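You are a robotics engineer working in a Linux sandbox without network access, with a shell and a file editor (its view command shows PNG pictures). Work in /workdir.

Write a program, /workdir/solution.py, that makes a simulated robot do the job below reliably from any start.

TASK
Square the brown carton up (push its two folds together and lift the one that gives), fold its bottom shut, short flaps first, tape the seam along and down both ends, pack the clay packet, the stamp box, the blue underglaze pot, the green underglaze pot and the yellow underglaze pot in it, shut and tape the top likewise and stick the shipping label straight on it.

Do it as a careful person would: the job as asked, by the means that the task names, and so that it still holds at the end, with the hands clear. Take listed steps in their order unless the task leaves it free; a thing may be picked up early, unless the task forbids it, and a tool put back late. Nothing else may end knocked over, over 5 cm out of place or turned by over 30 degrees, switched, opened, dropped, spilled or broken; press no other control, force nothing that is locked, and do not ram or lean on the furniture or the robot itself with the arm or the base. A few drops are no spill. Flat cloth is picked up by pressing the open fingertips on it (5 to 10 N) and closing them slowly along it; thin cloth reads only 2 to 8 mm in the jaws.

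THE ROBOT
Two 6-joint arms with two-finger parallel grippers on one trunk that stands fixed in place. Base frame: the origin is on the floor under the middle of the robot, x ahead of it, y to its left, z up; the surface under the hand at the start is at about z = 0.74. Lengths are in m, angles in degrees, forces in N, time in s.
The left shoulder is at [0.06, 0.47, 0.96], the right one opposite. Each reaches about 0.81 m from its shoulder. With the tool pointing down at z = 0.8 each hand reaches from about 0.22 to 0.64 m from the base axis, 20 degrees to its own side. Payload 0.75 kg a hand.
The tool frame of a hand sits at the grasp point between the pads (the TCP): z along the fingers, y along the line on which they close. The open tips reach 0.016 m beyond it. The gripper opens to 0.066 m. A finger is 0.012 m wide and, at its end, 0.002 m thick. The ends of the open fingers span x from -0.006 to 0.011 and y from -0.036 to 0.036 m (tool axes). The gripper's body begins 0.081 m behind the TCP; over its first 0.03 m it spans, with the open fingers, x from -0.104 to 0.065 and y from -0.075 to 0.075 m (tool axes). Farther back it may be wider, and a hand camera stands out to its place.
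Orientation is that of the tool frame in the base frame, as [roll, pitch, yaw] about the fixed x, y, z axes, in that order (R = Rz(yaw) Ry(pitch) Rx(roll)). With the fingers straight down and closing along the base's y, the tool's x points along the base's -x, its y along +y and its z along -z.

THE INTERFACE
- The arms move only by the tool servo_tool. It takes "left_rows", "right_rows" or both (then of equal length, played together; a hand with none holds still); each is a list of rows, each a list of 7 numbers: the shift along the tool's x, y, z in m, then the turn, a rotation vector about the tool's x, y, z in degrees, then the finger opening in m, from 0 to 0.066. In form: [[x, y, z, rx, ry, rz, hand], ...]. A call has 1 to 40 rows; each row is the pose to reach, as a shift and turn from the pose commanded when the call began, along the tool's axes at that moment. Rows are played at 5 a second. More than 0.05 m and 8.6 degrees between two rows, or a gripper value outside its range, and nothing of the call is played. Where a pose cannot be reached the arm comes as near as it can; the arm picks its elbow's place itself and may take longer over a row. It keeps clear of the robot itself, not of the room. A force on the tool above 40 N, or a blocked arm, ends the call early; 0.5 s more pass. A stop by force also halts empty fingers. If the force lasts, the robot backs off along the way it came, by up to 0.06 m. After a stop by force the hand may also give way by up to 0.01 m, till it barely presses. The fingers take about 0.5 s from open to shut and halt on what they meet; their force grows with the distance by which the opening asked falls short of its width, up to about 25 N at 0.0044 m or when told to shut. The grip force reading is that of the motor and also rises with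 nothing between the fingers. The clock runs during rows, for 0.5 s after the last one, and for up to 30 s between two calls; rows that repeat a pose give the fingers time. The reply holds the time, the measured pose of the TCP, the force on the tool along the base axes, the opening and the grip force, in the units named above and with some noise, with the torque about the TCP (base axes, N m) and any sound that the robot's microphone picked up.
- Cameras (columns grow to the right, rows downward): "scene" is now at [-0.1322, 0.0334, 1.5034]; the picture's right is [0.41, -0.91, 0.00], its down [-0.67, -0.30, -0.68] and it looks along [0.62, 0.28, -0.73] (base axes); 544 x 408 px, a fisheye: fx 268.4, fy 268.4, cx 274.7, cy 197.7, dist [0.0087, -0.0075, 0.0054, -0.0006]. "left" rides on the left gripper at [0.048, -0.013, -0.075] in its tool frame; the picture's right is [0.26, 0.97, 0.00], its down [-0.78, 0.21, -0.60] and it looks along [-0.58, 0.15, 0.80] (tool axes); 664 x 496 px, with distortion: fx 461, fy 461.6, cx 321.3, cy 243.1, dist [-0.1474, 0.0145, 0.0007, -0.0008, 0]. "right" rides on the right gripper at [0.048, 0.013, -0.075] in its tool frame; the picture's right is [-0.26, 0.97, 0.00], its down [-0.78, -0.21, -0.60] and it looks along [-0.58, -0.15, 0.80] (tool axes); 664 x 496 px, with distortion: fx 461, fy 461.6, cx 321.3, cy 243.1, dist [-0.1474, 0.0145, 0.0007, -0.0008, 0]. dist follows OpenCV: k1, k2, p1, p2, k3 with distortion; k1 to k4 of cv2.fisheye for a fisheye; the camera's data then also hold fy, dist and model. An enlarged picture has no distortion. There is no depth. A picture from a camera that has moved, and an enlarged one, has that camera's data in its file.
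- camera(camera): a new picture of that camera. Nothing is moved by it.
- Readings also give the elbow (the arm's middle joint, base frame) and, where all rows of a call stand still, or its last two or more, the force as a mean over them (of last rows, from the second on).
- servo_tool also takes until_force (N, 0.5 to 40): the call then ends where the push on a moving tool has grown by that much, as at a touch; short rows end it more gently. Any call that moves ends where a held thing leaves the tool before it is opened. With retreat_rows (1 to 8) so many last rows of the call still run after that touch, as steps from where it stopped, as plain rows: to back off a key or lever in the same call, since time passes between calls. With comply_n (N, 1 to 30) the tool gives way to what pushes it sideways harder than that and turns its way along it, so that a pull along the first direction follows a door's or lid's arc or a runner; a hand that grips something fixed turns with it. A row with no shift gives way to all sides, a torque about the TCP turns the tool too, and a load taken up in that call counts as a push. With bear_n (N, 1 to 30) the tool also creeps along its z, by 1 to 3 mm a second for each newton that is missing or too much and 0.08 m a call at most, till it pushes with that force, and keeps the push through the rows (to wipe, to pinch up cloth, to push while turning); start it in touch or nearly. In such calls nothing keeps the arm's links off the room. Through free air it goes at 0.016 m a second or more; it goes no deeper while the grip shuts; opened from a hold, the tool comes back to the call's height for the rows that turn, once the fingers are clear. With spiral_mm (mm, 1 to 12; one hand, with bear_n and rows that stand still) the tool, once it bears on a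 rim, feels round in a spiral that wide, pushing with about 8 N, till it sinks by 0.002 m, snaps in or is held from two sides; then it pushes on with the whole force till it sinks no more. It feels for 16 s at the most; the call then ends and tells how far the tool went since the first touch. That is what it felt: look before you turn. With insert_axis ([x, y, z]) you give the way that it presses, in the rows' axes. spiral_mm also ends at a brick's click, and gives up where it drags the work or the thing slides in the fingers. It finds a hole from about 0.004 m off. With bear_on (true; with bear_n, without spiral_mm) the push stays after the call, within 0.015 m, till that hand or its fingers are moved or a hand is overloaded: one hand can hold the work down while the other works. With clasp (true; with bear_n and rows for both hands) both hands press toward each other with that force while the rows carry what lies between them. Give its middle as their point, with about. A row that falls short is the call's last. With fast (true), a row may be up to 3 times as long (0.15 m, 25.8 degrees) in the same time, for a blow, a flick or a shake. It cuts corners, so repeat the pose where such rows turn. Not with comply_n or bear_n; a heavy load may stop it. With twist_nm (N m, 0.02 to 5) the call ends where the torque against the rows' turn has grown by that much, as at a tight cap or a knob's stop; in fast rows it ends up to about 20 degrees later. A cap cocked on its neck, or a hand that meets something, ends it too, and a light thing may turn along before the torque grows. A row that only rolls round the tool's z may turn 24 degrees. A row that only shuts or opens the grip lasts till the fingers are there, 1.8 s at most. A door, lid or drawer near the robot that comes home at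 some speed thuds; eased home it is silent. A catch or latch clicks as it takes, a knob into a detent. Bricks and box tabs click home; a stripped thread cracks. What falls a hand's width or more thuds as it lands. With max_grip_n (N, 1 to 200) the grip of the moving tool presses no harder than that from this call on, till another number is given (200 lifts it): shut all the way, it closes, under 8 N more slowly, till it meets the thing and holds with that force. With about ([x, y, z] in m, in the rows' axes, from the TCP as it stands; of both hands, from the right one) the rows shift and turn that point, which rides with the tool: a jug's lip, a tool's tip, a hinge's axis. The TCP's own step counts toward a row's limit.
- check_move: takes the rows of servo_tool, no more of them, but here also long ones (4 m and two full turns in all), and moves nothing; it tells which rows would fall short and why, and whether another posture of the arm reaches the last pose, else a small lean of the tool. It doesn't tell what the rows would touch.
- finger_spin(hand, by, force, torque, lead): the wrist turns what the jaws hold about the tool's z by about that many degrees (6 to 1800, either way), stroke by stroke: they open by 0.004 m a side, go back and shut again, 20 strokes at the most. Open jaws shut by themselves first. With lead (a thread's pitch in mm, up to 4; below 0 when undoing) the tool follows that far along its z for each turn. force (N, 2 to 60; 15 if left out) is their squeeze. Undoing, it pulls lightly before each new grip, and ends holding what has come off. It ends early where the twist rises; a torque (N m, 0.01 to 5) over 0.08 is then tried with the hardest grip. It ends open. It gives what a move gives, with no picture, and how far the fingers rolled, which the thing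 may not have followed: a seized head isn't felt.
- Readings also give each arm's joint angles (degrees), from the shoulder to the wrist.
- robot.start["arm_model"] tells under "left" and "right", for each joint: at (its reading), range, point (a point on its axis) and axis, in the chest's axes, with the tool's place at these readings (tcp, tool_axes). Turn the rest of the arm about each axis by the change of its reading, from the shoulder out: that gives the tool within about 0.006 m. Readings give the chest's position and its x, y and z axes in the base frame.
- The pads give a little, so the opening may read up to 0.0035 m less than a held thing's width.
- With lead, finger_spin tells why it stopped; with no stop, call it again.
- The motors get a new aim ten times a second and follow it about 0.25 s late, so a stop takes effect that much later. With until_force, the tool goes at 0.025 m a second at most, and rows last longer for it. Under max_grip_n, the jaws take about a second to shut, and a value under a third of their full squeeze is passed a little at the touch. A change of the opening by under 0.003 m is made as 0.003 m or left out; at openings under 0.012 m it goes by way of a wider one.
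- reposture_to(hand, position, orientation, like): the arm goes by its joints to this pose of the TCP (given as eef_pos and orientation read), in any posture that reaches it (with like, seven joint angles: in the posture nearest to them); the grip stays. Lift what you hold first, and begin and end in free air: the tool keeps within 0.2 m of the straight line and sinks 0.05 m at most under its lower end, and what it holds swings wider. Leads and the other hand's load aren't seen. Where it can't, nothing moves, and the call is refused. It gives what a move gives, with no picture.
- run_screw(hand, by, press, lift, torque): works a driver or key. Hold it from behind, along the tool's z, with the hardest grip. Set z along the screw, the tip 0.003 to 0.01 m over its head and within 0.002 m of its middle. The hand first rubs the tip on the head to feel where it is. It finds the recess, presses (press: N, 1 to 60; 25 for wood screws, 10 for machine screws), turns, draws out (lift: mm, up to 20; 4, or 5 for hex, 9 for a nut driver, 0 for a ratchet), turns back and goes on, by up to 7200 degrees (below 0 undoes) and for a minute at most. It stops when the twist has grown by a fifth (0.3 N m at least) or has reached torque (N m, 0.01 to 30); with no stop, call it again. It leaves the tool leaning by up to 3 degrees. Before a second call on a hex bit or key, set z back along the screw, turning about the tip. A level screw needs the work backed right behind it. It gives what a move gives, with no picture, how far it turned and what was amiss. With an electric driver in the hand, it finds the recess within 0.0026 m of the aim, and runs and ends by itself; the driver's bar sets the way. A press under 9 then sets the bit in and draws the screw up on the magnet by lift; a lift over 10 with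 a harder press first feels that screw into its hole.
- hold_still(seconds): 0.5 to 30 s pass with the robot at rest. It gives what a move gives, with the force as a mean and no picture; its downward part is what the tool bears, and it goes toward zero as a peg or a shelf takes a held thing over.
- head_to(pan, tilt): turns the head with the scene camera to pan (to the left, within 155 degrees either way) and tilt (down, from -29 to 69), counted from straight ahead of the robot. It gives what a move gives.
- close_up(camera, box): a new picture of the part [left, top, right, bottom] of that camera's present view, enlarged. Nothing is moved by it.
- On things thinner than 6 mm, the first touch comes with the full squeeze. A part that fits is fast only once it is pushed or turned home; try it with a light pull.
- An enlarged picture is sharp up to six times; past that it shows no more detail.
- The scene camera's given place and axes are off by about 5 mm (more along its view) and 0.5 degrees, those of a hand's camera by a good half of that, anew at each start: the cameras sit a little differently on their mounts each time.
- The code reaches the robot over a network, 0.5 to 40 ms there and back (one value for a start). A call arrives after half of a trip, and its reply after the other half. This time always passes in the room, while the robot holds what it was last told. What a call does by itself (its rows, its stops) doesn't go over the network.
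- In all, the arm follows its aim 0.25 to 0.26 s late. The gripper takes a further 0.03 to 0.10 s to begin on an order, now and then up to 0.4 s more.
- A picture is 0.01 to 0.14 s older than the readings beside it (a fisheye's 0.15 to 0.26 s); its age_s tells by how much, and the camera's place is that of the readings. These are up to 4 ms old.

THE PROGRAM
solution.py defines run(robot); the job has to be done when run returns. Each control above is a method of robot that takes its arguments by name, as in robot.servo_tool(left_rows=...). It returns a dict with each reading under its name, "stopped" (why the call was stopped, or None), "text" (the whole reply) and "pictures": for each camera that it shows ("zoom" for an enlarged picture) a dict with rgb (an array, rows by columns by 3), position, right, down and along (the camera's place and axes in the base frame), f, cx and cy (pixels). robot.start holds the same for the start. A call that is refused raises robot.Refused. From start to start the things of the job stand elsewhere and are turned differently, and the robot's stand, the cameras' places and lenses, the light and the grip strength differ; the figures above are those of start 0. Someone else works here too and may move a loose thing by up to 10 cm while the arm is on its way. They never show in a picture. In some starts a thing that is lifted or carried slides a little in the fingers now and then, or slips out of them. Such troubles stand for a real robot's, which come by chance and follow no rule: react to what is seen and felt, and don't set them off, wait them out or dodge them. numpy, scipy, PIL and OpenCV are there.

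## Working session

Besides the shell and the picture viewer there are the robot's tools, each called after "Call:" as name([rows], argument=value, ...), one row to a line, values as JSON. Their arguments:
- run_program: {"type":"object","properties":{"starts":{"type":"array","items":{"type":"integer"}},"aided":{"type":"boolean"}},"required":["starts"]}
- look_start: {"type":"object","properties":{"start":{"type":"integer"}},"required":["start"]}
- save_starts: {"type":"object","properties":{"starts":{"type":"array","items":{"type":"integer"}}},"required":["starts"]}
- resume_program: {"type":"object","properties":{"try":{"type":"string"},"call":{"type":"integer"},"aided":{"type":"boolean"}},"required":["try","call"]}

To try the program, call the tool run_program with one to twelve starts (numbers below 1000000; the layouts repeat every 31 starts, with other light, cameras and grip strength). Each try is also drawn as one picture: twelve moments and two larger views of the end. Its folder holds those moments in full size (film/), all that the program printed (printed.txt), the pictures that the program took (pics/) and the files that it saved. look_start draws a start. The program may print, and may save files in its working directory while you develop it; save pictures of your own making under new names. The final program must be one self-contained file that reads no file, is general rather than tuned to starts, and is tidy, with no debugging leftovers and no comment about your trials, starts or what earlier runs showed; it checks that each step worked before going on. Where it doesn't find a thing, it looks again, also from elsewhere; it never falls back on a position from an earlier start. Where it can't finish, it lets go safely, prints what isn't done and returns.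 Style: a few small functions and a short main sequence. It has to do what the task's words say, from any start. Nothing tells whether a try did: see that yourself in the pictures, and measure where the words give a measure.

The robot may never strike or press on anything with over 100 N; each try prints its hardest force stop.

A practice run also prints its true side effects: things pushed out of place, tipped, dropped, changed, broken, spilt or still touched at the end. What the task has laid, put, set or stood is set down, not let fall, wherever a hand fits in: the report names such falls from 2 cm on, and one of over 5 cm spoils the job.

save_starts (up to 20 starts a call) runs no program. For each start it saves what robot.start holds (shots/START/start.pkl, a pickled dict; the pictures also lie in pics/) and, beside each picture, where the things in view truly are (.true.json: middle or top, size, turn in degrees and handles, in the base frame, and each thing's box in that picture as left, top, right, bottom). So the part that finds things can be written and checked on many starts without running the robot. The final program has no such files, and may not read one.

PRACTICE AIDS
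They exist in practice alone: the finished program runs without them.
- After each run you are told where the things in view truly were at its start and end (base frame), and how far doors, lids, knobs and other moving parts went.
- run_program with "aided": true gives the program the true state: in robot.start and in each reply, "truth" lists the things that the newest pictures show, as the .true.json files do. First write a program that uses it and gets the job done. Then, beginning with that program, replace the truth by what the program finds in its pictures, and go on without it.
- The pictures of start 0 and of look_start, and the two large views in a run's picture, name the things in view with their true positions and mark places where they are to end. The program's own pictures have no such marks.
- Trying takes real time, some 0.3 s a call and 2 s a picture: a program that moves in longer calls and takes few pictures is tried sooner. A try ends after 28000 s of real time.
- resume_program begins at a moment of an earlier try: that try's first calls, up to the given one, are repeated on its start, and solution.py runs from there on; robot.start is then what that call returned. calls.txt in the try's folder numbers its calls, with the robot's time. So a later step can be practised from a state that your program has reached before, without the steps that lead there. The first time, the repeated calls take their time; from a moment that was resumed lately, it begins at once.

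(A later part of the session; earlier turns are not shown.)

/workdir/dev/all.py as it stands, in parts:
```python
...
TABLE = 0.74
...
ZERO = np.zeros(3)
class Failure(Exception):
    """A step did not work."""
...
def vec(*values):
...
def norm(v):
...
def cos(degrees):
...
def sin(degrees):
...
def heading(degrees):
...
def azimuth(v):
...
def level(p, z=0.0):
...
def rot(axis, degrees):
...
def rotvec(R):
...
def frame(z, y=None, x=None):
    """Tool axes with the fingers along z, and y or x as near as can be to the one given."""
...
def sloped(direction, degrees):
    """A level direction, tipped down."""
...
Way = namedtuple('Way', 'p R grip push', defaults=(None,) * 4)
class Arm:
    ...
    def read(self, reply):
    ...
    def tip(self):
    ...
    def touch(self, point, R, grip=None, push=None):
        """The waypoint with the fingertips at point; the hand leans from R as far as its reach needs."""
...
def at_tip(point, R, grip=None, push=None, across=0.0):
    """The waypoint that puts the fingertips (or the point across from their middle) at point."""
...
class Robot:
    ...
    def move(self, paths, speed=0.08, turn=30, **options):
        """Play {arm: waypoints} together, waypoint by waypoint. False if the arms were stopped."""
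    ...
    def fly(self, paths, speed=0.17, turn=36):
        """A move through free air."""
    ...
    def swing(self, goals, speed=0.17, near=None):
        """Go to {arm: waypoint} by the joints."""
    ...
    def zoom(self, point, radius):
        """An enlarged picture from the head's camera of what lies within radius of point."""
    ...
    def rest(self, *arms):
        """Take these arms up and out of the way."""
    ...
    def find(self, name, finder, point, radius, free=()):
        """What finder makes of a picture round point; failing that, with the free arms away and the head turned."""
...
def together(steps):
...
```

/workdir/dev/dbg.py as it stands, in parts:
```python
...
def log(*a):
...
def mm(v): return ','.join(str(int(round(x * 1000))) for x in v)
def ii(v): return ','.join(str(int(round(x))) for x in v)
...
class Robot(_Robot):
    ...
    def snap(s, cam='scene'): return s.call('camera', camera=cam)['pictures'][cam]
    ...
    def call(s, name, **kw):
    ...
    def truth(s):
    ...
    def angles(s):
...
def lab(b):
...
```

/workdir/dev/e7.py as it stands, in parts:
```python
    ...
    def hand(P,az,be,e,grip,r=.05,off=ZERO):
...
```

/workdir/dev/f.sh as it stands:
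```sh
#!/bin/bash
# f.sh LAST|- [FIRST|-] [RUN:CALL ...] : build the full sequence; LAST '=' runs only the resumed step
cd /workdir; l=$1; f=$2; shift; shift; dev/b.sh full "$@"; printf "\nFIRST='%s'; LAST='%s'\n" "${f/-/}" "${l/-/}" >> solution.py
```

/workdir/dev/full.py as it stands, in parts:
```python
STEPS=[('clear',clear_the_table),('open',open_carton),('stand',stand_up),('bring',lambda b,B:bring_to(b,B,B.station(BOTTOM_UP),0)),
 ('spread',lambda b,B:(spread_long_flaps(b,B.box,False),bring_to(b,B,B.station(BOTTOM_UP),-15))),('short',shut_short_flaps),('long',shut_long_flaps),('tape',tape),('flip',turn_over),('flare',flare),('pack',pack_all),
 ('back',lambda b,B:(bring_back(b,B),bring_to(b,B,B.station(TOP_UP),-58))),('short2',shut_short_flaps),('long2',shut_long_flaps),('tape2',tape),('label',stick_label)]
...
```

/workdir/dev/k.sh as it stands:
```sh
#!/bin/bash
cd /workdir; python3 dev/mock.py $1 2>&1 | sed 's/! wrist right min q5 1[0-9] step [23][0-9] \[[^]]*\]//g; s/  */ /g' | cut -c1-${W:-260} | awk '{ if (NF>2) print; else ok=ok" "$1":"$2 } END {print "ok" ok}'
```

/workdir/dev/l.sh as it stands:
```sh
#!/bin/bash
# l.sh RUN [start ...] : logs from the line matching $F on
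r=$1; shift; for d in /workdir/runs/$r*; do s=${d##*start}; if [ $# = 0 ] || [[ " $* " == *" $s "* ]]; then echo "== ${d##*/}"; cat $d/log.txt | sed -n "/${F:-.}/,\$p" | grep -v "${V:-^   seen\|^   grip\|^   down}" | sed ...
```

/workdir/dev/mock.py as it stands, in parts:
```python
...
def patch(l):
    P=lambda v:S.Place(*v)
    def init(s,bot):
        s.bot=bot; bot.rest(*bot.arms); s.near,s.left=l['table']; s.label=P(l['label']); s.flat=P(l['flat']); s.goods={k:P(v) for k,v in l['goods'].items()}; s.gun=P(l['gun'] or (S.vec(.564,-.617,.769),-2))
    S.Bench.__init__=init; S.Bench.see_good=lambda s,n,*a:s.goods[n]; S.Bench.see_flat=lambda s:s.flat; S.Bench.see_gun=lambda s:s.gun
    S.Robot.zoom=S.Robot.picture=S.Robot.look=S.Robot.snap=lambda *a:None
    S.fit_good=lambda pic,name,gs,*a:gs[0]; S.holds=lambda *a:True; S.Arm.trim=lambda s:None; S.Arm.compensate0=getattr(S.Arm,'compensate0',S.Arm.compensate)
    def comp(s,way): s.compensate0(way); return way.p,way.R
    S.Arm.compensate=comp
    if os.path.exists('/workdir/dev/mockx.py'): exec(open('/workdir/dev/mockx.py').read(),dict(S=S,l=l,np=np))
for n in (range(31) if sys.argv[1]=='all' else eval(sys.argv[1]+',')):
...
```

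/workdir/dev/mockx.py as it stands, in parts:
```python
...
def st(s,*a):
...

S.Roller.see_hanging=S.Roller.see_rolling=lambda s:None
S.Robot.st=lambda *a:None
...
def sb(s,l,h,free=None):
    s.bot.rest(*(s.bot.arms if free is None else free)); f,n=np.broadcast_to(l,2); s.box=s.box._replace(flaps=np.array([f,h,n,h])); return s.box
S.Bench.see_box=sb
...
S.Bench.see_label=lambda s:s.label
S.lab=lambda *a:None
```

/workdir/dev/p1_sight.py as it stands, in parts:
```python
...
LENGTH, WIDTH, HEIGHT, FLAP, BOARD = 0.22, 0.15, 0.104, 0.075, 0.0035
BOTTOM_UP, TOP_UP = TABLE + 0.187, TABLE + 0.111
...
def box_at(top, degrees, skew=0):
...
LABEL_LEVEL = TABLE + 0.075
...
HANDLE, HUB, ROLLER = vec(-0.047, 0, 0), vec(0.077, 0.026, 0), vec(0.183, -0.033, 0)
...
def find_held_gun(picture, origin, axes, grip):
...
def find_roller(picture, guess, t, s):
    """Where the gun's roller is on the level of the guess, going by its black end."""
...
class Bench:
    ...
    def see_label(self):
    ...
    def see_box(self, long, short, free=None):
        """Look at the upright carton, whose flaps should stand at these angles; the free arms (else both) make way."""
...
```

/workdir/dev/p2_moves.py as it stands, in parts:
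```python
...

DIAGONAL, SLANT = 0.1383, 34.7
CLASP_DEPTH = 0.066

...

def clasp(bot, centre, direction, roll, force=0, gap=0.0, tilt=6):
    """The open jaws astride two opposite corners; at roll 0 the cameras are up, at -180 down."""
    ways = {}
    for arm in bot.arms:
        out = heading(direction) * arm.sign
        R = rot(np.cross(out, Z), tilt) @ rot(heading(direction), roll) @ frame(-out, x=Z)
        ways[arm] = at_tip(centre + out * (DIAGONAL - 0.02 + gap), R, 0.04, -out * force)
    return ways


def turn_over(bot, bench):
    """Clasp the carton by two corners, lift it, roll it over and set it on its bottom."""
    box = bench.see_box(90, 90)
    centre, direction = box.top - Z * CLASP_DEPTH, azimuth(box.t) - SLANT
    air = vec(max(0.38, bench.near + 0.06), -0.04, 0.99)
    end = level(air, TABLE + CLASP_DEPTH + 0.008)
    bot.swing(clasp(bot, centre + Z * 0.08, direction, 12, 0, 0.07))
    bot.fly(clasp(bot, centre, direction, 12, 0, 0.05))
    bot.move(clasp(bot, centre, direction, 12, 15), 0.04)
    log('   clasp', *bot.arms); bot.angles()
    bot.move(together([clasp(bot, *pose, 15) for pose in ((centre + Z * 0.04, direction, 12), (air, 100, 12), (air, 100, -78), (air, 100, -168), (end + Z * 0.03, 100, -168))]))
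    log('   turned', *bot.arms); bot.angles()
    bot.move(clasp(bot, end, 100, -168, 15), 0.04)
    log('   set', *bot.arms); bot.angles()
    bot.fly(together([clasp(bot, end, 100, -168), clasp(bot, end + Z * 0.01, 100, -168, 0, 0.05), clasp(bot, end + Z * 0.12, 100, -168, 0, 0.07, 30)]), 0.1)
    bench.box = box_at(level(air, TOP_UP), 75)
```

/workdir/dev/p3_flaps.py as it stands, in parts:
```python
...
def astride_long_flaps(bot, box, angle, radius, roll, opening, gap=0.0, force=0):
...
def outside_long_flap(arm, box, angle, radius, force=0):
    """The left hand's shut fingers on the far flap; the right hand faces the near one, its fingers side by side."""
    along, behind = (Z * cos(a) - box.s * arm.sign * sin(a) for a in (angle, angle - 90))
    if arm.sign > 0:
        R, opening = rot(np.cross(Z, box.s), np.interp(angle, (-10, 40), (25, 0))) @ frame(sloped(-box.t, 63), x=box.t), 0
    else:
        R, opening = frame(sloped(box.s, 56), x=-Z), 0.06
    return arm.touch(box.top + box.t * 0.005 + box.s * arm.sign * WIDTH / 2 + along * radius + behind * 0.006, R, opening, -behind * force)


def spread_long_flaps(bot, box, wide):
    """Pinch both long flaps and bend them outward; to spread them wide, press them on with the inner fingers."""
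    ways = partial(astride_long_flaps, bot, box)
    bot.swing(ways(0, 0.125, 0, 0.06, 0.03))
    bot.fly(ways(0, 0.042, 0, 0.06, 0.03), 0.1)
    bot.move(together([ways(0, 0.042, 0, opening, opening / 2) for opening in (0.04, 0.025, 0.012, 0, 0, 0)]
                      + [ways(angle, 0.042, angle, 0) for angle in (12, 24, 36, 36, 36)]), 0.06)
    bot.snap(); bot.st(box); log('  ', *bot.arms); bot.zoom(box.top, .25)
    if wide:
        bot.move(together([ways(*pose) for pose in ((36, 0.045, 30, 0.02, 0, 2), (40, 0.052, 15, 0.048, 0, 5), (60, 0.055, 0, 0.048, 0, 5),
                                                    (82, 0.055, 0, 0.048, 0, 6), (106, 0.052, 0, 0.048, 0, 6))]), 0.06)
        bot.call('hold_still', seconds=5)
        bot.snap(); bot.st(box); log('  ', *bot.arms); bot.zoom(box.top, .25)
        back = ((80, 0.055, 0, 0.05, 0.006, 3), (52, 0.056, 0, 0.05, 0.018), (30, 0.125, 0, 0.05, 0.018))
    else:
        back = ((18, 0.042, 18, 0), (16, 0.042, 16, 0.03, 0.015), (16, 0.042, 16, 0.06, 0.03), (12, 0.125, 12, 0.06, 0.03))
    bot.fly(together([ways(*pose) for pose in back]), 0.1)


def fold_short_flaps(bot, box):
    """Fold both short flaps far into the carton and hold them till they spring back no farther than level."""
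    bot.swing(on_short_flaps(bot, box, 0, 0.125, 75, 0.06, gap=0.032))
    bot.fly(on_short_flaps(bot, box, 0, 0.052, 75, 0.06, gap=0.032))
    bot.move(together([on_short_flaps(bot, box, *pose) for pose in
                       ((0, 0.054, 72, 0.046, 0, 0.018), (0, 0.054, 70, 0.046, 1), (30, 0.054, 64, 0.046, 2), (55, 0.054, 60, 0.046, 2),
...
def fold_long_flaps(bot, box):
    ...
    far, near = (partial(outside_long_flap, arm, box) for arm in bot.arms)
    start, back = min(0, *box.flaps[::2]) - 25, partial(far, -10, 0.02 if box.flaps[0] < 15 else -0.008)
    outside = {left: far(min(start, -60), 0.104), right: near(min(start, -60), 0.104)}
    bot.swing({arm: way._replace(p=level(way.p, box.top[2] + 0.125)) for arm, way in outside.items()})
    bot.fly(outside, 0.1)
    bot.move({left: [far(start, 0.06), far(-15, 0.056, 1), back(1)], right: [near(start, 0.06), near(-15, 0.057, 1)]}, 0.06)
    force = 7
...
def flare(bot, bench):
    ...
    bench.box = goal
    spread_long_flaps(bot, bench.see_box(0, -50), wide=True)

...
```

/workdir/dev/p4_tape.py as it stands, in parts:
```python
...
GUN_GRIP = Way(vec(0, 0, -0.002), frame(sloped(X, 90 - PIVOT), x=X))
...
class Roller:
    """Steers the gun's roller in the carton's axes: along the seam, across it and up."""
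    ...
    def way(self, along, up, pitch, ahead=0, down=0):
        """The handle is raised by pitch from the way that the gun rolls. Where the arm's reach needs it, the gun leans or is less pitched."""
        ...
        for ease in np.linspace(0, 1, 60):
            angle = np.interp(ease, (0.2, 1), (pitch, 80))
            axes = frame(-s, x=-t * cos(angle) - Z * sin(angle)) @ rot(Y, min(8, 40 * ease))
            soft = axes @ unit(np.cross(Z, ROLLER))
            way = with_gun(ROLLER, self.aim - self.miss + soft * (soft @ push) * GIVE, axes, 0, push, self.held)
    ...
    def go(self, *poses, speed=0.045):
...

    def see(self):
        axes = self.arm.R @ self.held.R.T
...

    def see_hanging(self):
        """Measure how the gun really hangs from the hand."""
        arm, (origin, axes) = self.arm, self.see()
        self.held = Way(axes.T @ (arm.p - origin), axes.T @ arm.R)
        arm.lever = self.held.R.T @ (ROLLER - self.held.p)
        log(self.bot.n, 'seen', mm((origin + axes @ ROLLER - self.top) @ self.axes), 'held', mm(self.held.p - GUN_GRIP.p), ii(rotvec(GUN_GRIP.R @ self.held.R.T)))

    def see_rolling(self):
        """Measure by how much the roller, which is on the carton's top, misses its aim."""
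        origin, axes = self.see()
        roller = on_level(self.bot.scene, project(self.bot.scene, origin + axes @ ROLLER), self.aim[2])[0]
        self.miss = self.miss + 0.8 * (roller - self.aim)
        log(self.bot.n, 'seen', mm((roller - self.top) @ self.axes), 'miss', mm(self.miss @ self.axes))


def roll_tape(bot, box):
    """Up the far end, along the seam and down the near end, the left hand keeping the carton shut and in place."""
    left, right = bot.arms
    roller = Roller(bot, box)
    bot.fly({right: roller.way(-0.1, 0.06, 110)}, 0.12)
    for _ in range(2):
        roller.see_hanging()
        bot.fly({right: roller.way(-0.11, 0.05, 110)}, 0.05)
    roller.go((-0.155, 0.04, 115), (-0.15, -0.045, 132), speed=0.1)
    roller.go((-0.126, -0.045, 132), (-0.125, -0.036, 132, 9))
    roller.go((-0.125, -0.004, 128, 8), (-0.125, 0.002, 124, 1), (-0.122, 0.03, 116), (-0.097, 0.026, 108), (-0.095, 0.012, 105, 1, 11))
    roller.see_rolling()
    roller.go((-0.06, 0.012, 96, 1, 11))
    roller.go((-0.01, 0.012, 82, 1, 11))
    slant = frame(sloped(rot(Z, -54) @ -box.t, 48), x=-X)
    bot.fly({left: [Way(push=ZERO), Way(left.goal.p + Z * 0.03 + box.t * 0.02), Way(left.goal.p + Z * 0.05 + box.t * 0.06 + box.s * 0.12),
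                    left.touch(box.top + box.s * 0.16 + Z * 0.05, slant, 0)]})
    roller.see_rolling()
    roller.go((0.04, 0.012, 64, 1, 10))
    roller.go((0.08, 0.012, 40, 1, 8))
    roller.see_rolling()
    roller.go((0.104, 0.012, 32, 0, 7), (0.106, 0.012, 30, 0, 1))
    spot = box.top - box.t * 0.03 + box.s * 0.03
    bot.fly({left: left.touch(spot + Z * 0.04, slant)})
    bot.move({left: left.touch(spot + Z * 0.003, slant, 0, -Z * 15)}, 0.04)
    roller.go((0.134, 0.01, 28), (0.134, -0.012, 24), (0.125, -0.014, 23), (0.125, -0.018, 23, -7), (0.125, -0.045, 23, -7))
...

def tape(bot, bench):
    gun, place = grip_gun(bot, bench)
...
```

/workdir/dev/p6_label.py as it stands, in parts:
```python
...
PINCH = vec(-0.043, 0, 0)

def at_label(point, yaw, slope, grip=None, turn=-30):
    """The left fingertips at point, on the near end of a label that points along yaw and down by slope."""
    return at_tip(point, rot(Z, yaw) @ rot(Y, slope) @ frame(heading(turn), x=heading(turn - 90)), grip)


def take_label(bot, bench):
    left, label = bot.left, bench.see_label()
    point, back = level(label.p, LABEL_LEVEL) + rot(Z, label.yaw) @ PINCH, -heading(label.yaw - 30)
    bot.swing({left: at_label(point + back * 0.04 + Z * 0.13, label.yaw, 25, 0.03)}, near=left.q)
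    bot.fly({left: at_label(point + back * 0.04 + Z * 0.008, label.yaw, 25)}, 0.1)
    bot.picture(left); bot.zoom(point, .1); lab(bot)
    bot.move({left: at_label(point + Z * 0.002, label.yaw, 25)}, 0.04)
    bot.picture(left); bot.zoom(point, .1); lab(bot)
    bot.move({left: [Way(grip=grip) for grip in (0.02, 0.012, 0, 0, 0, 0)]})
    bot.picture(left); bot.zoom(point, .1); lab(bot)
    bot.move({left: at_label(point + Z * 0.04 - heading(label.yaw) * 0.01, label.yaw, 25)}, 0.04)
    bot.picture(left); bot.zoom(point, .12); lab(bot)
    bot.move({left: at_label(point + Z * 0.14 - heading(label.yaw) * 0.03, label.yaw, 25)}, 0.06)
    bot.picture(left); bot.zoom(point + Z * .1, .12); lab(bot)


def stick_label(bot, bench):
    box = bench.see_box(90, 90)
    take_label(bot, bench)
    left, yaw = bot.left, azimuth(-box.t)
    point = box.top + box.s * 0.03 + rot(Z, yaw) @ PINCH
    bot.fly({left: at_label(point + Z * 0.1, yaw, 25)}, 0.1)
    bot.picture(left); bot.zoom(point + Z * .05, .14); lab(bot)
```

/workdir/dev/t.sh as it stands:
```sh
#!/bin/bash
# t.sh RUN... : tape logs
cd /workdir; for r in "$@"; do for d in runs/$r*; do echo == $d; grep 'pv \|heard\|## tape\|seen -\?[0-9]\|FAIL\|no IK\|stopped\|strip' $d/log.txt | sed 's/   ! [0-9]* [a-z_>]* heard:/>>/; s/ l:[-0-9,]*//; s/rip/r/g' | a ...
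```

```bash
cd /workdir; python3 - <<'E'
def sub(f,a,b,new):
    s=open(f).read(); i=s.index(a); j=s.index(b,i) if b else len(s); open(f,'w').write(s[:i]+new+s[j:])
def rep(f,a,new):
    s=open(f).read(); assert a in s,a; open(f,'w').write(s.replace(a,new))
f='dev/p4_tape.py'
rep(f,"""            angle = np.interp(ease, (0.2, 1), (pitch, 80))
            axes = frame(-s, x=-t * cos(angle) - Z * sin(angle)) @ rot(Y, min(8, 40 * ease))
""","""            angle = np.interp(ease, (0.2, 1), (pitch, 80))
            axes = frame(-s, x=-t * cos(angle) - Z * sin(angle)) @ rot(Y, np.interp(pitch, (30, 100), (4, 0)) + min(6, 30 * ease))
""")
sub(f,"    def see(self):","def tape(bot",'''    def see_hanging(self):
        """Measure how the gun really hangs from the hand."""
        arm, held = self.arm, self.held
        axes = arm.R @ held.R.T
        origin = arm.p - axes @ held.p
        origin, axes = self.bot.find('tape gun', lambda picture: find_held_gun(picture, origin, axes, held.p), origin + axes @ X * 0.11, 0.135)
        self.held = Way(axes.T @ (arm.p - origin), axes.T @ arm.R)
        arm.lever = self.held.R.T @ (ROLLER - self.held.p)
        log(self.bot.n, 'seen', mm((origin + axes @ ROLLER - self.top) @ self.axes), 'held', mm(self.held.p - GUN_GRIP.p), ii(rotvec(GUN_GRIP.R @ self.held.R.T)))

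    def steer(self, along=0.0):
        """Make up for what the roller misses the seam by, and for that share of what it is behind or ahead."""
        seen = find_roller(self.bot.zoom(self.aim, 0.11), self.aim, *self.axes.T[:2])
        if seen:
            self.miss = self.miss + self.axes @ ((seen.p - self.aim) @ self.axes * (along, 0.6, 0))
            log(self.bot.n, 'seen', mm((seen.p - self.top) @ self.axes), 'miss', mm(self.miss @ self.axes))


def roll_tape(bot, box):
    """Up the far end, along the seam and down the near end, the left hand keeping the carton shut and in place."""
    left, right = bot.arms
    roller = Roller(bot, box)
    bot.fly({right: roller.way(-0.1, 0.06, 110)}, 0.12)
    for _ in range(2):
        roller.see_hanging()
        bot.fly({right: roller.way(-0.11, 0.05, 110)}, 0.05)
    roller.go((-0.155, 0.04, 115), (-0.15, -0.042, 132), speed=0.1)
    roller.go((-0.126, -0.042, 132), (-0.125, -0.032, 132, 9))
    roller.go((-0.125, 0.002, 128, 8), (-0.125, 0.008, 124, 1), (-0.12, 0.034, 116), (-0.092, 0.028, 108), (-0.092, 0.014, 103, 1, 9))
    roller.steer()
    roller.go((-0.06, 0.014, 94, 1, 9))
    roller.go((-0.015, 0.014, 82, 1, 9))
    slant = frame(sloped(rot(Z, -54) @ -box.t, 48), x=-X)
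    bot.fly({left: [Way(push=ZERO), Way(left.goal.p + Z * 0.03 + box.t * 0.02), Way(left.goal.p + Z * 0.05 + box.t * 0.06 + box.s * 0.12),
                    left.touch(box.top + box.s * 0.16 + Z * 0.05, slant, 0)]})
    roller.steer()
    roller.go((0.04, 0.012, 64, 1, 9))
    for along, pitch in ((0.075, 42), (0.09, 35)):
        roller.go((along, 0.012, pitch, 1, 8))
        roller.steer(0.9)
    roller.go((0.104, 0.012, 32, 0, 7), (0.106, 0.012, 30, 0, 1))
    spot = box.top - box.t * 0.03 + box.s * 0.03
    bot.fly({left: left.touch(spot + Z * 0.04, slant)})
    bot.move({left: left.touch(spot + Z * 0.003, slant, 0, -Z * 15)}, 0.04)
    roller.go((0.136, 0.01, 28), (0.136, -0.014, 24), (0.126, -0.016, 23), (0.126, -0.02, 23, -6), (0.126, -0.045, 23, -6))
    roller.go((0.126, -0.045, 45, -5), (0.126, -0.045, 60, -4))
    roller.go((0.17, -0.04, 60), (0.17, 0.07, 75), speed=0.1)
    bot.fly({left: [Way(push=ZERO), Way(left.goal.p + Z * 0.03), Way(left.goal.p + Z * 0.1 + Y * 0.15)]})


''')
rep('dev/mockx.py',"S.Roller.see_rolling=lambda s:None","S.Roller.steer=lambda *a:None")

f='dev/p3_flaps.py'
rep(f,"frame(sloped(box.s, 56), x=-Z), 0.06","frame(sloped(box.s, np.interp(angle, (-70, -15), (76, 56))), x=-Z), 0.06")
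sub(f,"def spread_long_flaps","def fold_short_flaps",'''def pinch_long_flaps_outward(bot, box):
    ways = partial(astride_long_flaps, bot, box)
    bot.swing(ways(0, 0.125, 0, 0.06, 0.03))
    bot.fly(ways(0, 0.042, 0, 0.06, 0.03), 0.1)
    bot.move(together([ways(0, 0.042, 0, opening, opening / 2) for opening in (0.04, 0.025, 0.012, 0, 0, 0)]
                      + [ways(angle, 0.042, angle, 0) for angle in (12, 24, 36, 36, 36)]), 0.06)


def spread_long_flaps(bot, box):
    """Bend both long flaps a little outward, so that the short ones pass between them."""
    pinch_long_flaps_outward(bot, box)
    bot.fly(together([astride_long_flaps(bot, box, *pose) for pose in
                      ((18, 0.042, 18, 0), (16, 0.042, 16, 0.03, 0.015), (16, 0.042, 16, 0.06, 0.03), (12, 0.125, 12, 0.06, 0.03))]), 0.1)


def lay_long_flaps_out(bot, box):
    """Press the near flap flat while the left hand backs the carton at the far hinge; then the far flap, while the right hand weighs on it."""
    def press(*steps):
        bot.move(together([{arm: astride_long_flaps(bot, box, angle, radius, 0, 0.048, 0, force)[arm] for arm, (angle, radius, force) in zip(bot.arms, step)}
                           for step in steps]), 0.06)
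        bot.snap(); bot.st(box)

    pinch_long_flaps_outward(bot, box)
    bot.move(together([astride_long_flaps(bot, box, *pose) for pose in ((24, 0.042, 24, 0), (20, 0.042, 15, 0.02), (20, 0.042, 5, 0.036))]), 0.06)
    press(((18, 0.018, 1), (24, 0.055, 1)), ((18, 0.018, 5), (40, 0.055, 6)))
    press(((18, 0.018, 3), (62, 0.055, 6)), ((18, 0.018, 0), (86, 0.055, 6)))
    press(((18, 0.052, 0), (86, 0.032, 10)), ((40, 0.055, 6), (86, 0.032, 10)))
    press(((62, 0.055, 6), (86, 0.032, 10)), ((84, 0.055, 6), (86, 0.032, 10)), ((100, 0.053, 6), (88, 0.053, 6)))
    bot.call('hold_still', seconds=5)
    bot.fly(together([astride_long_flaps(bot, box, *pose) for pose in ((78, 0.055, 0, 0.05, 0.006, 3), (50, 0.056, 0, 0.05, 0.018), (30, 0.125, 0, 0.05, 0.018))]), 0.1)


''')
rep(f,"spread_long_flaps(bot, bench.see_box(0, -50), wide=True)","lay_long_flaps_out(bot, bench.see_box(0, -50))")
rep(f,"""    start, back = min(0, *box.flaps[::2]) - 25, partial(far, -10, 0.02 if box.flaps[0] < 15 else -0.008)
    outside = {left: far(min(start, -60), 0.104), right: near(min(start, -60), 0.104)}
""","""    under_far, under_near = np.minimum(box.flaps[::2], 0) - 25
    back = partial(far, -10, 0.02 if box.flaps[0] < 15 else -0.008)
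    outside = {left: far(min(under_far, -60), 0.104), right: near(min(under_near, -60), 0.104)}
""")
rep(f,"[far(start, 0.06), far(-15, 0.056, 1), back(1)], right: [near(start, 0.06)","[far(under_far, 0.06), far(-15, 0.056, 1), back(1)], right: [near(under_near, 0.06)")
rep('dev/full.py',"spread_long_flaps(b,B.box,False)","spread_long_flaps(b,B.box)")

f='dev/p2_moves.py'
sub(f,"def clasp(",None,'''def clasp(bot, centre, direction, roll, force=0, gap=0.0, tilt=6):
    """The open jaws astride two opposite corners; at roll 0 the cameras are up, at -180 down."""
    ways = {}
    for arm in bot.arms:
        out = heading(direction) * arm.sign
        R = rot(np.cross(out, Z), tilt) @ rot(heading(direction), roll) @ frame(-out, x=Z)
        ways[arm] = at_tip(centre + out * (CLASP_REACH + gap), R, 0.056, -out * force, across=0.005)
    return ways


def take_by_corners(bot, bench):
    for _ in range(3):
        box = bench.see_box(90, 90)
        centre, direction = box.top - Z * CLASP_DEPTH, azimuth(box.t) - SLANT
        bot.swing(clasp(bot, centre + Z * 0.08, direction, 12, 0, 0.075))
        bot.fly(clasp(bot, centre, direction, 12, 0, 0.055))
        bot.move(together([clasp(bot, centre, direction, 12, 0, 0.012), clasp(bot, centre, direction, 12, 8)]), 0.04)
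        log('   clasp', round(norm(bot.left.tip() - bot.right.tip()) - 2 * CLASP_REACH, 3), *bot.arms); bot.zoom(centre, .2); bot.angles()
        if norm(bot.left.tip() - bot.right.tip()) < 2 * CLASP_REACH + 0.018:
            return centre, direction
        bot.fly(together([clasp(bot, centre, direction, 12, 0, 0.055), clasp(bot, centre + Z * 0.08, direction, 12, 0, 0.075)]))
    raise Failure('the carton cannot be clasped')


def turn_over(bot, bench):
    """Clasp the carton by two corners, lift it, roll it over and set it on its bottom."""
    centre, direction = take_by_corners(bot, bench)
    air = vec(max(0.38, bench.near + 0.06), -0.04, 0.99)
    end = level(air, TABLE + CLASP_DEPTH + 0.008)
    bot.move(together([clasp(bot, *pose, 15) for pose in ((centre, direction, 12), (centre + Z * 0.04, direction, 12), (air, 100, 12), (air, 100, -78), (air, 100, -168), (end + Z * 0.03, 100, -168))]))
    log('   turned', *bot.arms); bot.angles()
    bot.move(clasp(bot, end, 100, -168, 15), 0.04)
    log('   set', *bot.arms); bot.angles()
    bot.fly(together([clasp(bot, end, 100, -168), clasp(bot, end + Z * 0.01, 100, -168, 0, 0.055), clasp(bot, end + Z * 0.12, 100, -168, 0, 0.075, 30)]), 0.1)
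    bench.box = box_at(level(air, TOP_UP), 70)
''')
rep(f,"""DIAGONAL, SLANT = 0.1383, 34.7
CLASP_DEPTH = 0.066""","""# The clasp: its turn from the seam, and how far the fingertips are from the carton's middle and below its top.
SLANT, CLASP_REACH, CLASP_DEPTH = 34.7, 0.112, 0.066""")

f='dev/p6_label.py'
sub(f,"def take_label",None,'''def take_label(bot, bench):
    left, label = bot.left, bench.see_label()
    point, back = level(label.p, LABEL_LEVEL) + rot(Z, label.yaw) @ PINCH, -heading(label.yaw - 30)
    bot.swing({left: at_label(point + back * 0.04 + Z * 0.13, label.yaw, 25, 0.03)}, near=left.q)
    bot.fly({left: at_label(point + back * 0.04 + Z * 0.008, label.yaw, 25)}, 0.1)
    bot.move({left: [at_label(point + Z * 0.002, label.yaw, 25)] + [Way(grip=grip) for grip in (0.02, 0.012, 0, 0, 0, 0)]}, 0.04)
    bot.move({left: [at_label(point + Z * up - heading(label.yaw) * back, label.yaw, 25) for up, back in ((0.04, 0.01), (0.14, 0.03))]}, 0.05)
    bot.zoom(point + Z * .1, .12); lab(bot)


def lay_label(bot, box):
    """Let the free end touch first, draw the held end back and down, and leave the label under the right hand's fingers."""
    left, right = bot.arms
    yaw, middle, miss = azimuth(-box.t), box.top + Z * BOARD + box.s * 0.03, ZERO

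    def held(along, up, slope, grip=None):
        return at_label(middle + box.t * along + Z * up - miss, yaw, slope, grip)

    bot.fly({left: held(0.01, 0.095, 25)}, 0.1)
    bot.zoom(middle + Z * .04, .13); lab(bot)
    miss = box.s * ((np.array(bot.truth()['shipping label']['centre']) - middle) @ box.s)
    for pose in ((0.01, 0.09, 25), (0.012, 0.065, 26), (0.028, 0.045, 28), (0.04, 0.022, 31), (0.046, 0.005, 34)):
        bot.move({left: held(*pose)}, 0.03)
        bot.zoom(middle, .13); lab(bot)
    R = frame(sloped(box.t, 70), y=box.s)
    bot.swing({right: right.touch(middle - box.t * 0.03 + Z * 0.07, R, 0.03)})
    bot.fly({right: right.touch(middle - box.t * 0.03 + Z * 0.02, R)})
    bot.move({right: [right.touch(middle + box.t * along, R, None, -Z * 6) for along in (-0.03, 0.005)]}, 0.04)
    bot.zoom(middle, .13); lab(bot)
    bot.move({left: [held(0.046, 0.008, 34, 0.014)] * 3})
    bot.zoom(middle, .13); lab(bot)
    bot.move({left: held(0.08, 0.012, 34)}, 0.03)
    bot.zoom(middle, .13); lab(bot)
    bot.fly({left: held(0.11, 0.1, 34)})
    bot.move({right: [right.touch(middle + box.t * 0.052, R, None, -Z * 6)]}, 0.04)
    bot.move({right: [Way(push=ZERO), Way(right.goal.p + Z * 0.04)]})
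    bot.zoom(middle, .13); lab(bot)


def stick_label(bot, bench):
    box = bench.see_box(90, 90)
    take_label(bot, bench)
    lay_label(bot, box)
    bot.rest(*bot.arms)
    bot.zoom(box.top, .15); lab(bot)
''')
rep('dev/mockx.py',"S.lab=lambda *a:None","S.lab=lambda *a:None\nS.Robot.truth=lambda s:{'shipping label':{'centre':s.bench.box.top+s.bench.box.s*.03}}")
E
dev/f.sh - - && W=400 dev/k.sh 0,7,20,16
```

```text
Traceback (most recent call last):
 File "/workdir/dev/mock.py", line 49, in <module>
 patch(Ls[n]); S.LOG=None; api=Api(n); g['run'](api); S.LOG and S.LOG.close()
 File "/workdir/solution.py", line 1761, in run
 File "/workdir/solution.py", line 1818, in main
 b.mem['step']=n; log('##',n,b.n); f(b,B)
 File "/workdir/solution.py", line 952, in open_carton
 overfold(bot, Folds(bot, bench.tube), bench.tube.angle, 5)
 File "/workdir/solution.py", line 934, in overfold
 File "/workdir/solution.py", line 1737, in angles
 T = s.truth()
 File "<string>", line 29, in <lambda>
AttributeError: 'NoneType' object has no attribute 'top'
ok ~~~~~~~~^^^^^: try::main(b) ~~~~^^^: ~^^^^^: ~~~~~~~~^^^^^^^^^^^^^^^^^^^^^^^^^^^^^^^^^^^^^^^^^^^^^^^^^^: bot.angles(): ~~~~~~~~~~^^:
```

```bash
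cd /workdir; sed -i 's/-out \* force, across=0.005)/-out * force, across=-0.005)/' dev/p2_moves.py; sed -i "s/S.Robot.truth=lambda s:{'shipping label':{'centre':s.bench.box.top+s.bench.box.s\*.03}}/S.Robot.truth=lambda s:{'shipping label':{'centre':s.bench.box.top+s.bench.box.s*.03}} if s.mem.get('step')=='label' else {}/" dev/mockx.py; sed -i 's/(32 if/(32 if/; s/f,n=np.broadcast_to(l,2);/f,n=np.broadcast_to(l,2); n=-50 if n==-58 else n;/' dev/mockx.py; dev/f.sh - - && W=400 dev/k.sh 0,7,20,16
```

```text
7 779s ! jump 372 left 0 51,12,115,-76,-23,171 51,10,114,97,22,-2 ! wrist left min q5 22 step 173 [('stick_label', 1674), ('rest', 308)]
20 814s ! jump 385 left 0 51,12,115,-76,-23,171 51,10,114,97,22,-2 ! wrist left min q5 22 step 173 [('stick_label', 1674), ('rest', 308)]
16 791s ! jump 373 left 0 51,12,115,-76,-23,171 51,10,114,97,22,-2 ! wrist left min q5 22 step 173 [('stick_label', 1674), ('rest', 308)]
ok 0:815s
```

```bash
cd /workdir; python3 - <<'E'
import re
f='dev/p6_label.py'; s=open(f).read()
s=s.replace("def at_label(point, yaw, slope, grip=None, turn=-30):","def at_label(point, yaw, grip=None):").replace("rot(Y, slope) @ frame(heading(turn), x=heading(turn - 90))","rot(Y, 27) @ frame(heading(-30), x=heading(-120))").replace(" and down by slope","")
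s=s.replace("label.yaw, 25, 0.03","label.yaw, 0.03").replace("label.yaw, 25","label.yaw").replace("def held(along, up, slope, grip=None)","def held(along, up, grip=None)").replace("yaw, slope, grip)","yaw, grip)")
s=s.replace("(0.01, 0.095, 25)","(0.01, 0.095)").replace("((0.01, 0.09, 25), (0.012, 0.065, 26), (0.028, 0.045, 28), (0.04, 0.022, 31), (0.046, 0.005, 34))","((0.01, 0.09), (0.012, 0.065), (0.028, 0.045), (0.04, 0.022), (0.046, 0.007))")
s=s.replace("(0.046, 0.008, 34, 0.014)","(0.046, 0.012, 0.014)").replace("(0.08, 0.012, 34)","(0.08, 0.014)").replace("(0.11, 0.1, 34)","(0.11, 0.1)")
open(f,'w').write(s)
E
dev/f.sh - - && W=400 dev/k.sh 0,7,20,16;  dev/f.sh - - 100_start5:394 100_start22:382
```

```text
7 779s ! jump 372 left 3 52,7,116,-71,-23,164 52,5,114,102,22,-8 ! wrist left min q5 22 step 173 [('stick_label', 1674), ('rest', 308)]
20 814s ! jump 385 left 3 52,7,116,-71,-23,164 52,5,114,102,22,-8 ! wrist left min q5 22 step 173 [('stick_label', 1674), ('rest', 308)]
16 791s ! wrist left min q5 12 step 27 [('stick_label', 1673), ('lay_label', 1649)] ! jump 373 left 3 52,7,116,-71,-23,164 52,5,114,102,22,-8 ! wrist left min q5 22 step 173 [('stick_label', 1674), ('rest', 308)]
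ok 0:815s
/workdir/runs/100_start5 394 tape2
/workdir/runs/100_start22 382 tape2
```

Call:
resume_program(try="100_start22", call=382, aided=true)

```text
start 22: the program ran to its end; ended at 974 s after 93 calls; force stops 0; side effects: none; picture: runs/103_start22/film.png
truly, at the start (base frame, m): brown carton middle [0.429, -0.042, 0.742], turned -90.0 degrees; clay packet middle [0.393, 0.279, 0.759], turned 7.0 degrees; brown carton inside top [0.38, -0.042, 0.818], turned -90.0 degrees; stamp box middle [0.492, 0.137, 0.756], turned -51.0 degrees; blue underglaze pot middle [0.34, 0.128, 0.763], turned -78.0 degrees; green underglaze pot middle [0.501, 0.263, 0.763], turned 10.0 degrees; yellow underglaze pot middle [0.318, 0.215, 0.763], turned 116.0 degrees; shipping label middle [0.613, 0.182, 0.815], turned -79.0 degrees; brown carton left bottom flap middle [0.339, -0.007, 0.748], turned to 0.0 degrees (shut 90.0, open 0.0); brown carton front bottom flap middle [0.335, -0.042, 0.742], turned to 0.0 degrees (shut 90.0, open 0.0); label feeder middle [0.639, 0.186, 0.777], turned -79.0 degrees; brown carton left wall middle [0.429, -0.007, 0.748], turned to 2.0 degrees (shut 90.0, open 0.0); brown carton back bottom flap middle [0.335, -0.192, 0.751], turned to 0.0 degrees (shut 90.0, open 0.0); brown carton left top flap middle [0.519, -0.007, 0.748], turned to 0.0 degrees (shut 90.0, open 0.0); brown carton back wall middle [0.429, -0.192, 0.751], turned to 178.0 degrees (shut 90.0, open 0.0); middle mould piece middle [0.5, 0.579, 0.779], turned -85.0 degrees
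truly, at the end (base frame, m): brown carton middle [0.42, -0.023, 0.797], turned -42.0 degrees; shipping label middle [0.39, -0.055, 0.856], turned -135.0 degrees; brown carton right top flap middle [0.425, -0.132, 0.846], turned to 94.4 degrees (shut 90.0, open 0.0); brown carton left top flap middle [0.318, -0.031, 0.849], turned to 90.5 degrees (shut 90.0, open 0.0); brown carton back top flap middle [0.348, -0.112, 0.853], turned to 90.2 degrees (shut 90.0, open 0.0); brown carton front top flap middle [0.395, -0.051, 0.853], turned to 90.3 degrees (shut 90.0, open 0.0); brown carton left wall middle [0.288, -0.007, 0.797], turned to 87.5 degrees (shut 90.0, open 0.0); brown carton right wall middle [0.454, -0.157, 0.797], turned to 87.5 degrees (shut 90.0, open 0.0); brown carton back wall middle [0.322, -0.141, 0.797], turned to 92.5 degrees (shut 90.0, open 0.0); brown carton left bottom flap middle [0.318, -0.031, 0.745], turned to 89.7 degrees (shut 90.0, open 0.0); leaflet middle [0.702, -0.161, 0.873], turned -88.0 degrees; label feeder middle [0.639, 0.186, 0.777], turned -79.0 degrees; red tape gun middle [0.471, -0.484, 0.769], turned -17.0 degrees
truly, parts that move: brown carton left bottom flap turns from 90 (shut) to 0 (open) degrees: 0 at the start, 0 to 89.7 on the way, 89.7 at the end; brown carton front bottom flap turns from 90 (shut) to 0 (open) degrees: 0 at the start, 0 to 0 on the way, 0 at the end; brown carton left wall turns from 90 (shut) to 0 (open) degrees: 2 at the start, 2 to 87.5 on the way, 87.5 at the end; brown carton back bottom flap turns from 90 (shut) to 0 (open) degrees: 0 at the start, 0 to 0 on the way, 0 at the end; brown carton left top flap turns from 90 (shut) to 0 (open) degrees: 0 at the start, 0 to 91.8 on the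 way, 90.5 at the end; brown carton back wall turns from 90 (shut) to 0 (open) degrees: 178 at the start, 92.5 to 178 on the way, 92.5 at the end; brown carton front top flap turns from 90 (shut) to 0 (open) degrees: 88.4 at the start, 88.4 to 90.4 on the way, 90.3 at the end; brown carton back top flap turns from 90 (shut) to 0 (open) degrees: 90.5 at the start, 90.2 to 90.5 on the way, 90.2 at the end
```

```bash
cd /workdir; dev/t.sh 103; F='## label' dev/l.sh 103; n=$(ls runs/103*/pics/*zoom.png | tail -12 | head -1 | xargs basename | cut -c1-3); python3 dev/m.py 103 4 420 $n-999 zoom
```

```text
== runs/103_start22

## tape2 382
393 seen -102,-7,67 held 9,0,-11 -1,4,-1
395 seen -106,6,50 held 8,2,-9 0,5,-1
-155,40 115 pv 5 0 true -160,-4,34 be 114 ln 0 f 5,-5,-5
-150,-42 132 pv 8 0 true -151,5,-53 be 131 ln 3 f 6,-5,-4
-126,-42 132 pv 7 0 true -126,2,-59 be 131 ln 1 f -6,5,-6 >> r, snap, r
-125,-32 132,9 pv 7 -8 true -125,8,-53 be 125 ln 2 f -11,6,-6 >> r
-125,2 128,8 pv 7 -10 true -126,4,-24 be 120 ln 0 f -7,0,-8
-125,8 124,1 pv 8 -4 true -126,6,-16 be 120 ln 2 f -5,5,-5
-120,34 116 pv 10 -1 true -124,12,17 be 115 ln 4 f -4,5,-5
-92,28 108 pv 9 0 true -95,14,16 be 107 ln 4 f -5,6,-3 >> r
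-92,14 103,1,9 pv 6 4 true -90,4,12 be 106 ln 2 f -3,5,7
406 seen -87,7,14 miss 0,5,0 >> r
-60,14 94,1,9 pv 5 5 true -52,-6,12 be 98 ln 1 f -3,4,8 >> r, r
-15,14 82,1,9 pv 3 5 true 3,-10,12 be 87 ln 0 f 0,3,7
410 seen 6,-7,14 miss 0,2,0 >> r
40,12 64,1,9 pv 0 -3 true 32,-9,10 be 59 ln -1 f -3,-2,9 >> r
75,12 42,1,8 pv -1 -7 true 61,-16,11 be 35 ln -2 f -4,-2,4
413 seen 59,-20,12 miss -15,-12,0
90,12 35,1,8 pv -2 -7 true 91,-7,9 be 27 ln -3 f -4,-3,4
415 seen 90,-15,12 miss -16,-22,0 >> snap, r
104,12 32,0,7 pv -3 -8 true 99,-2,12 be 23 ln -5 f -6,-5,1
106,12 30,0,1 pv -4 -2 true 106,-3,11 be 26 ln -5 f -3,-2,-2
136,10 28 pv -4 3 true 146,-3,-4 be 30 ln -5 f -7,-5,-3
136,-14 24 pv -4 2 true 143,-3,-28 be 25 ln -5 f -7,-6,-3
126,-16 23 pv -4 2 true 134,-3,-34 be 24 ln -5 f 7,5,-7 >> r
126,-20 23,-6 pv -4 4 true 124,-6,-36 be 24 ln -6 f 13,5,-7 >> r
126,-45 23,-6 pv -6 4 true 125,-10,-53 be 24 ln -8 f 5,-2,-2 >> snap
126,-45 45,-5 pv -7 5 true 125,-16,-60 be 46 ln -10 f 7,6,-6
126,-45 60,-4 pv -7 6 true 138,-13,-56 be 62 ln -10 f 8,4,-4
170,-40 60 pv -3 5 true 194,0,-55 be 63 ln -5 f -5,-6,-4
170,70 75 pv -1 5 true 195,5,53 be 77 ln -5 f 1,1,-8
== 103_start22
## label 441
   score 0.121 92,93,86,93
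442 box 393,-103,851 136 skew 1 err 0,2 -1,-2 92,93,86,93 bt=90 rt=94
   L ('575,181,929', -80.0, 36, [0.896, 0.962], 'tool', '-25,3,36') tip 539,170,951 e -1,1,-3 w 0
   L ('418,-104,911', -137.0, 39, [0.875, 0.946], 'tool', '-8,16,44') tip 406,-73,945 e 0,1,-5 w 0
   L ('428,-96,911', -137.0, 39, [0.876, 0.947], 'tool', '-9,17,44') tip 416,-65,945 e 1,0,0 w 0
   L ('428,-95,889', -137.0, 38, [0.854, 0.924], 'tool', '-9,15,44') tip 415,-63,921 e 2,0,2 w 0
   L ('421,-88,879', -137.0, 26, [0.854, 0.904], 'tool', '-8,2,44') tip 405,-52,900 e 3,0,1 w 0
   L ('415,-83,869', -137.0, 13, [0.854, 0.883], 'tool', '-7,-10,42') tip 396,-44,878 e 3,-1,1 w 0
   L ('413,-80,863', -137.0, 3, [0.854, 0.871], 'tool', '-7,-15,41') tip 393,-40,867 e 4,-1,5 w 2
   L ('412,-79,862', -137.0, 1, [0.854, 0.869], 'tool', '-6,-15,41') tip 393,-39,865 e 4,0,4 w 2
   L ('410,-77,859', -136.0, 0, [0.854, 0.863], 'tool', '-6,-13,40') tip 392,-39,865 e 3,1,-1 w 139
   L ('410,-77,856', -136.0, 0, [0.854, 0.857], 'tool', '-23,-25,68') tip 367,-16,865 e 2,0,-3 w 141
   L ('390,-55,856', -135.0, 0, [0.854, 0.857], 'tool', '-46,53,103') tip 343,5,954 e 1,1,-1 w 141
   ! jump 473 left 3 49,9,113,-77,-26,169 49,7,111,96,26,-5
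   L ('390,-55,856', -135.0, 0, [0.854, 0.857], 'tool', '-13,116,216') tip 356,83,1057 e 55,-373,-16 w 659
/workdir/runs/103_start22 12
```

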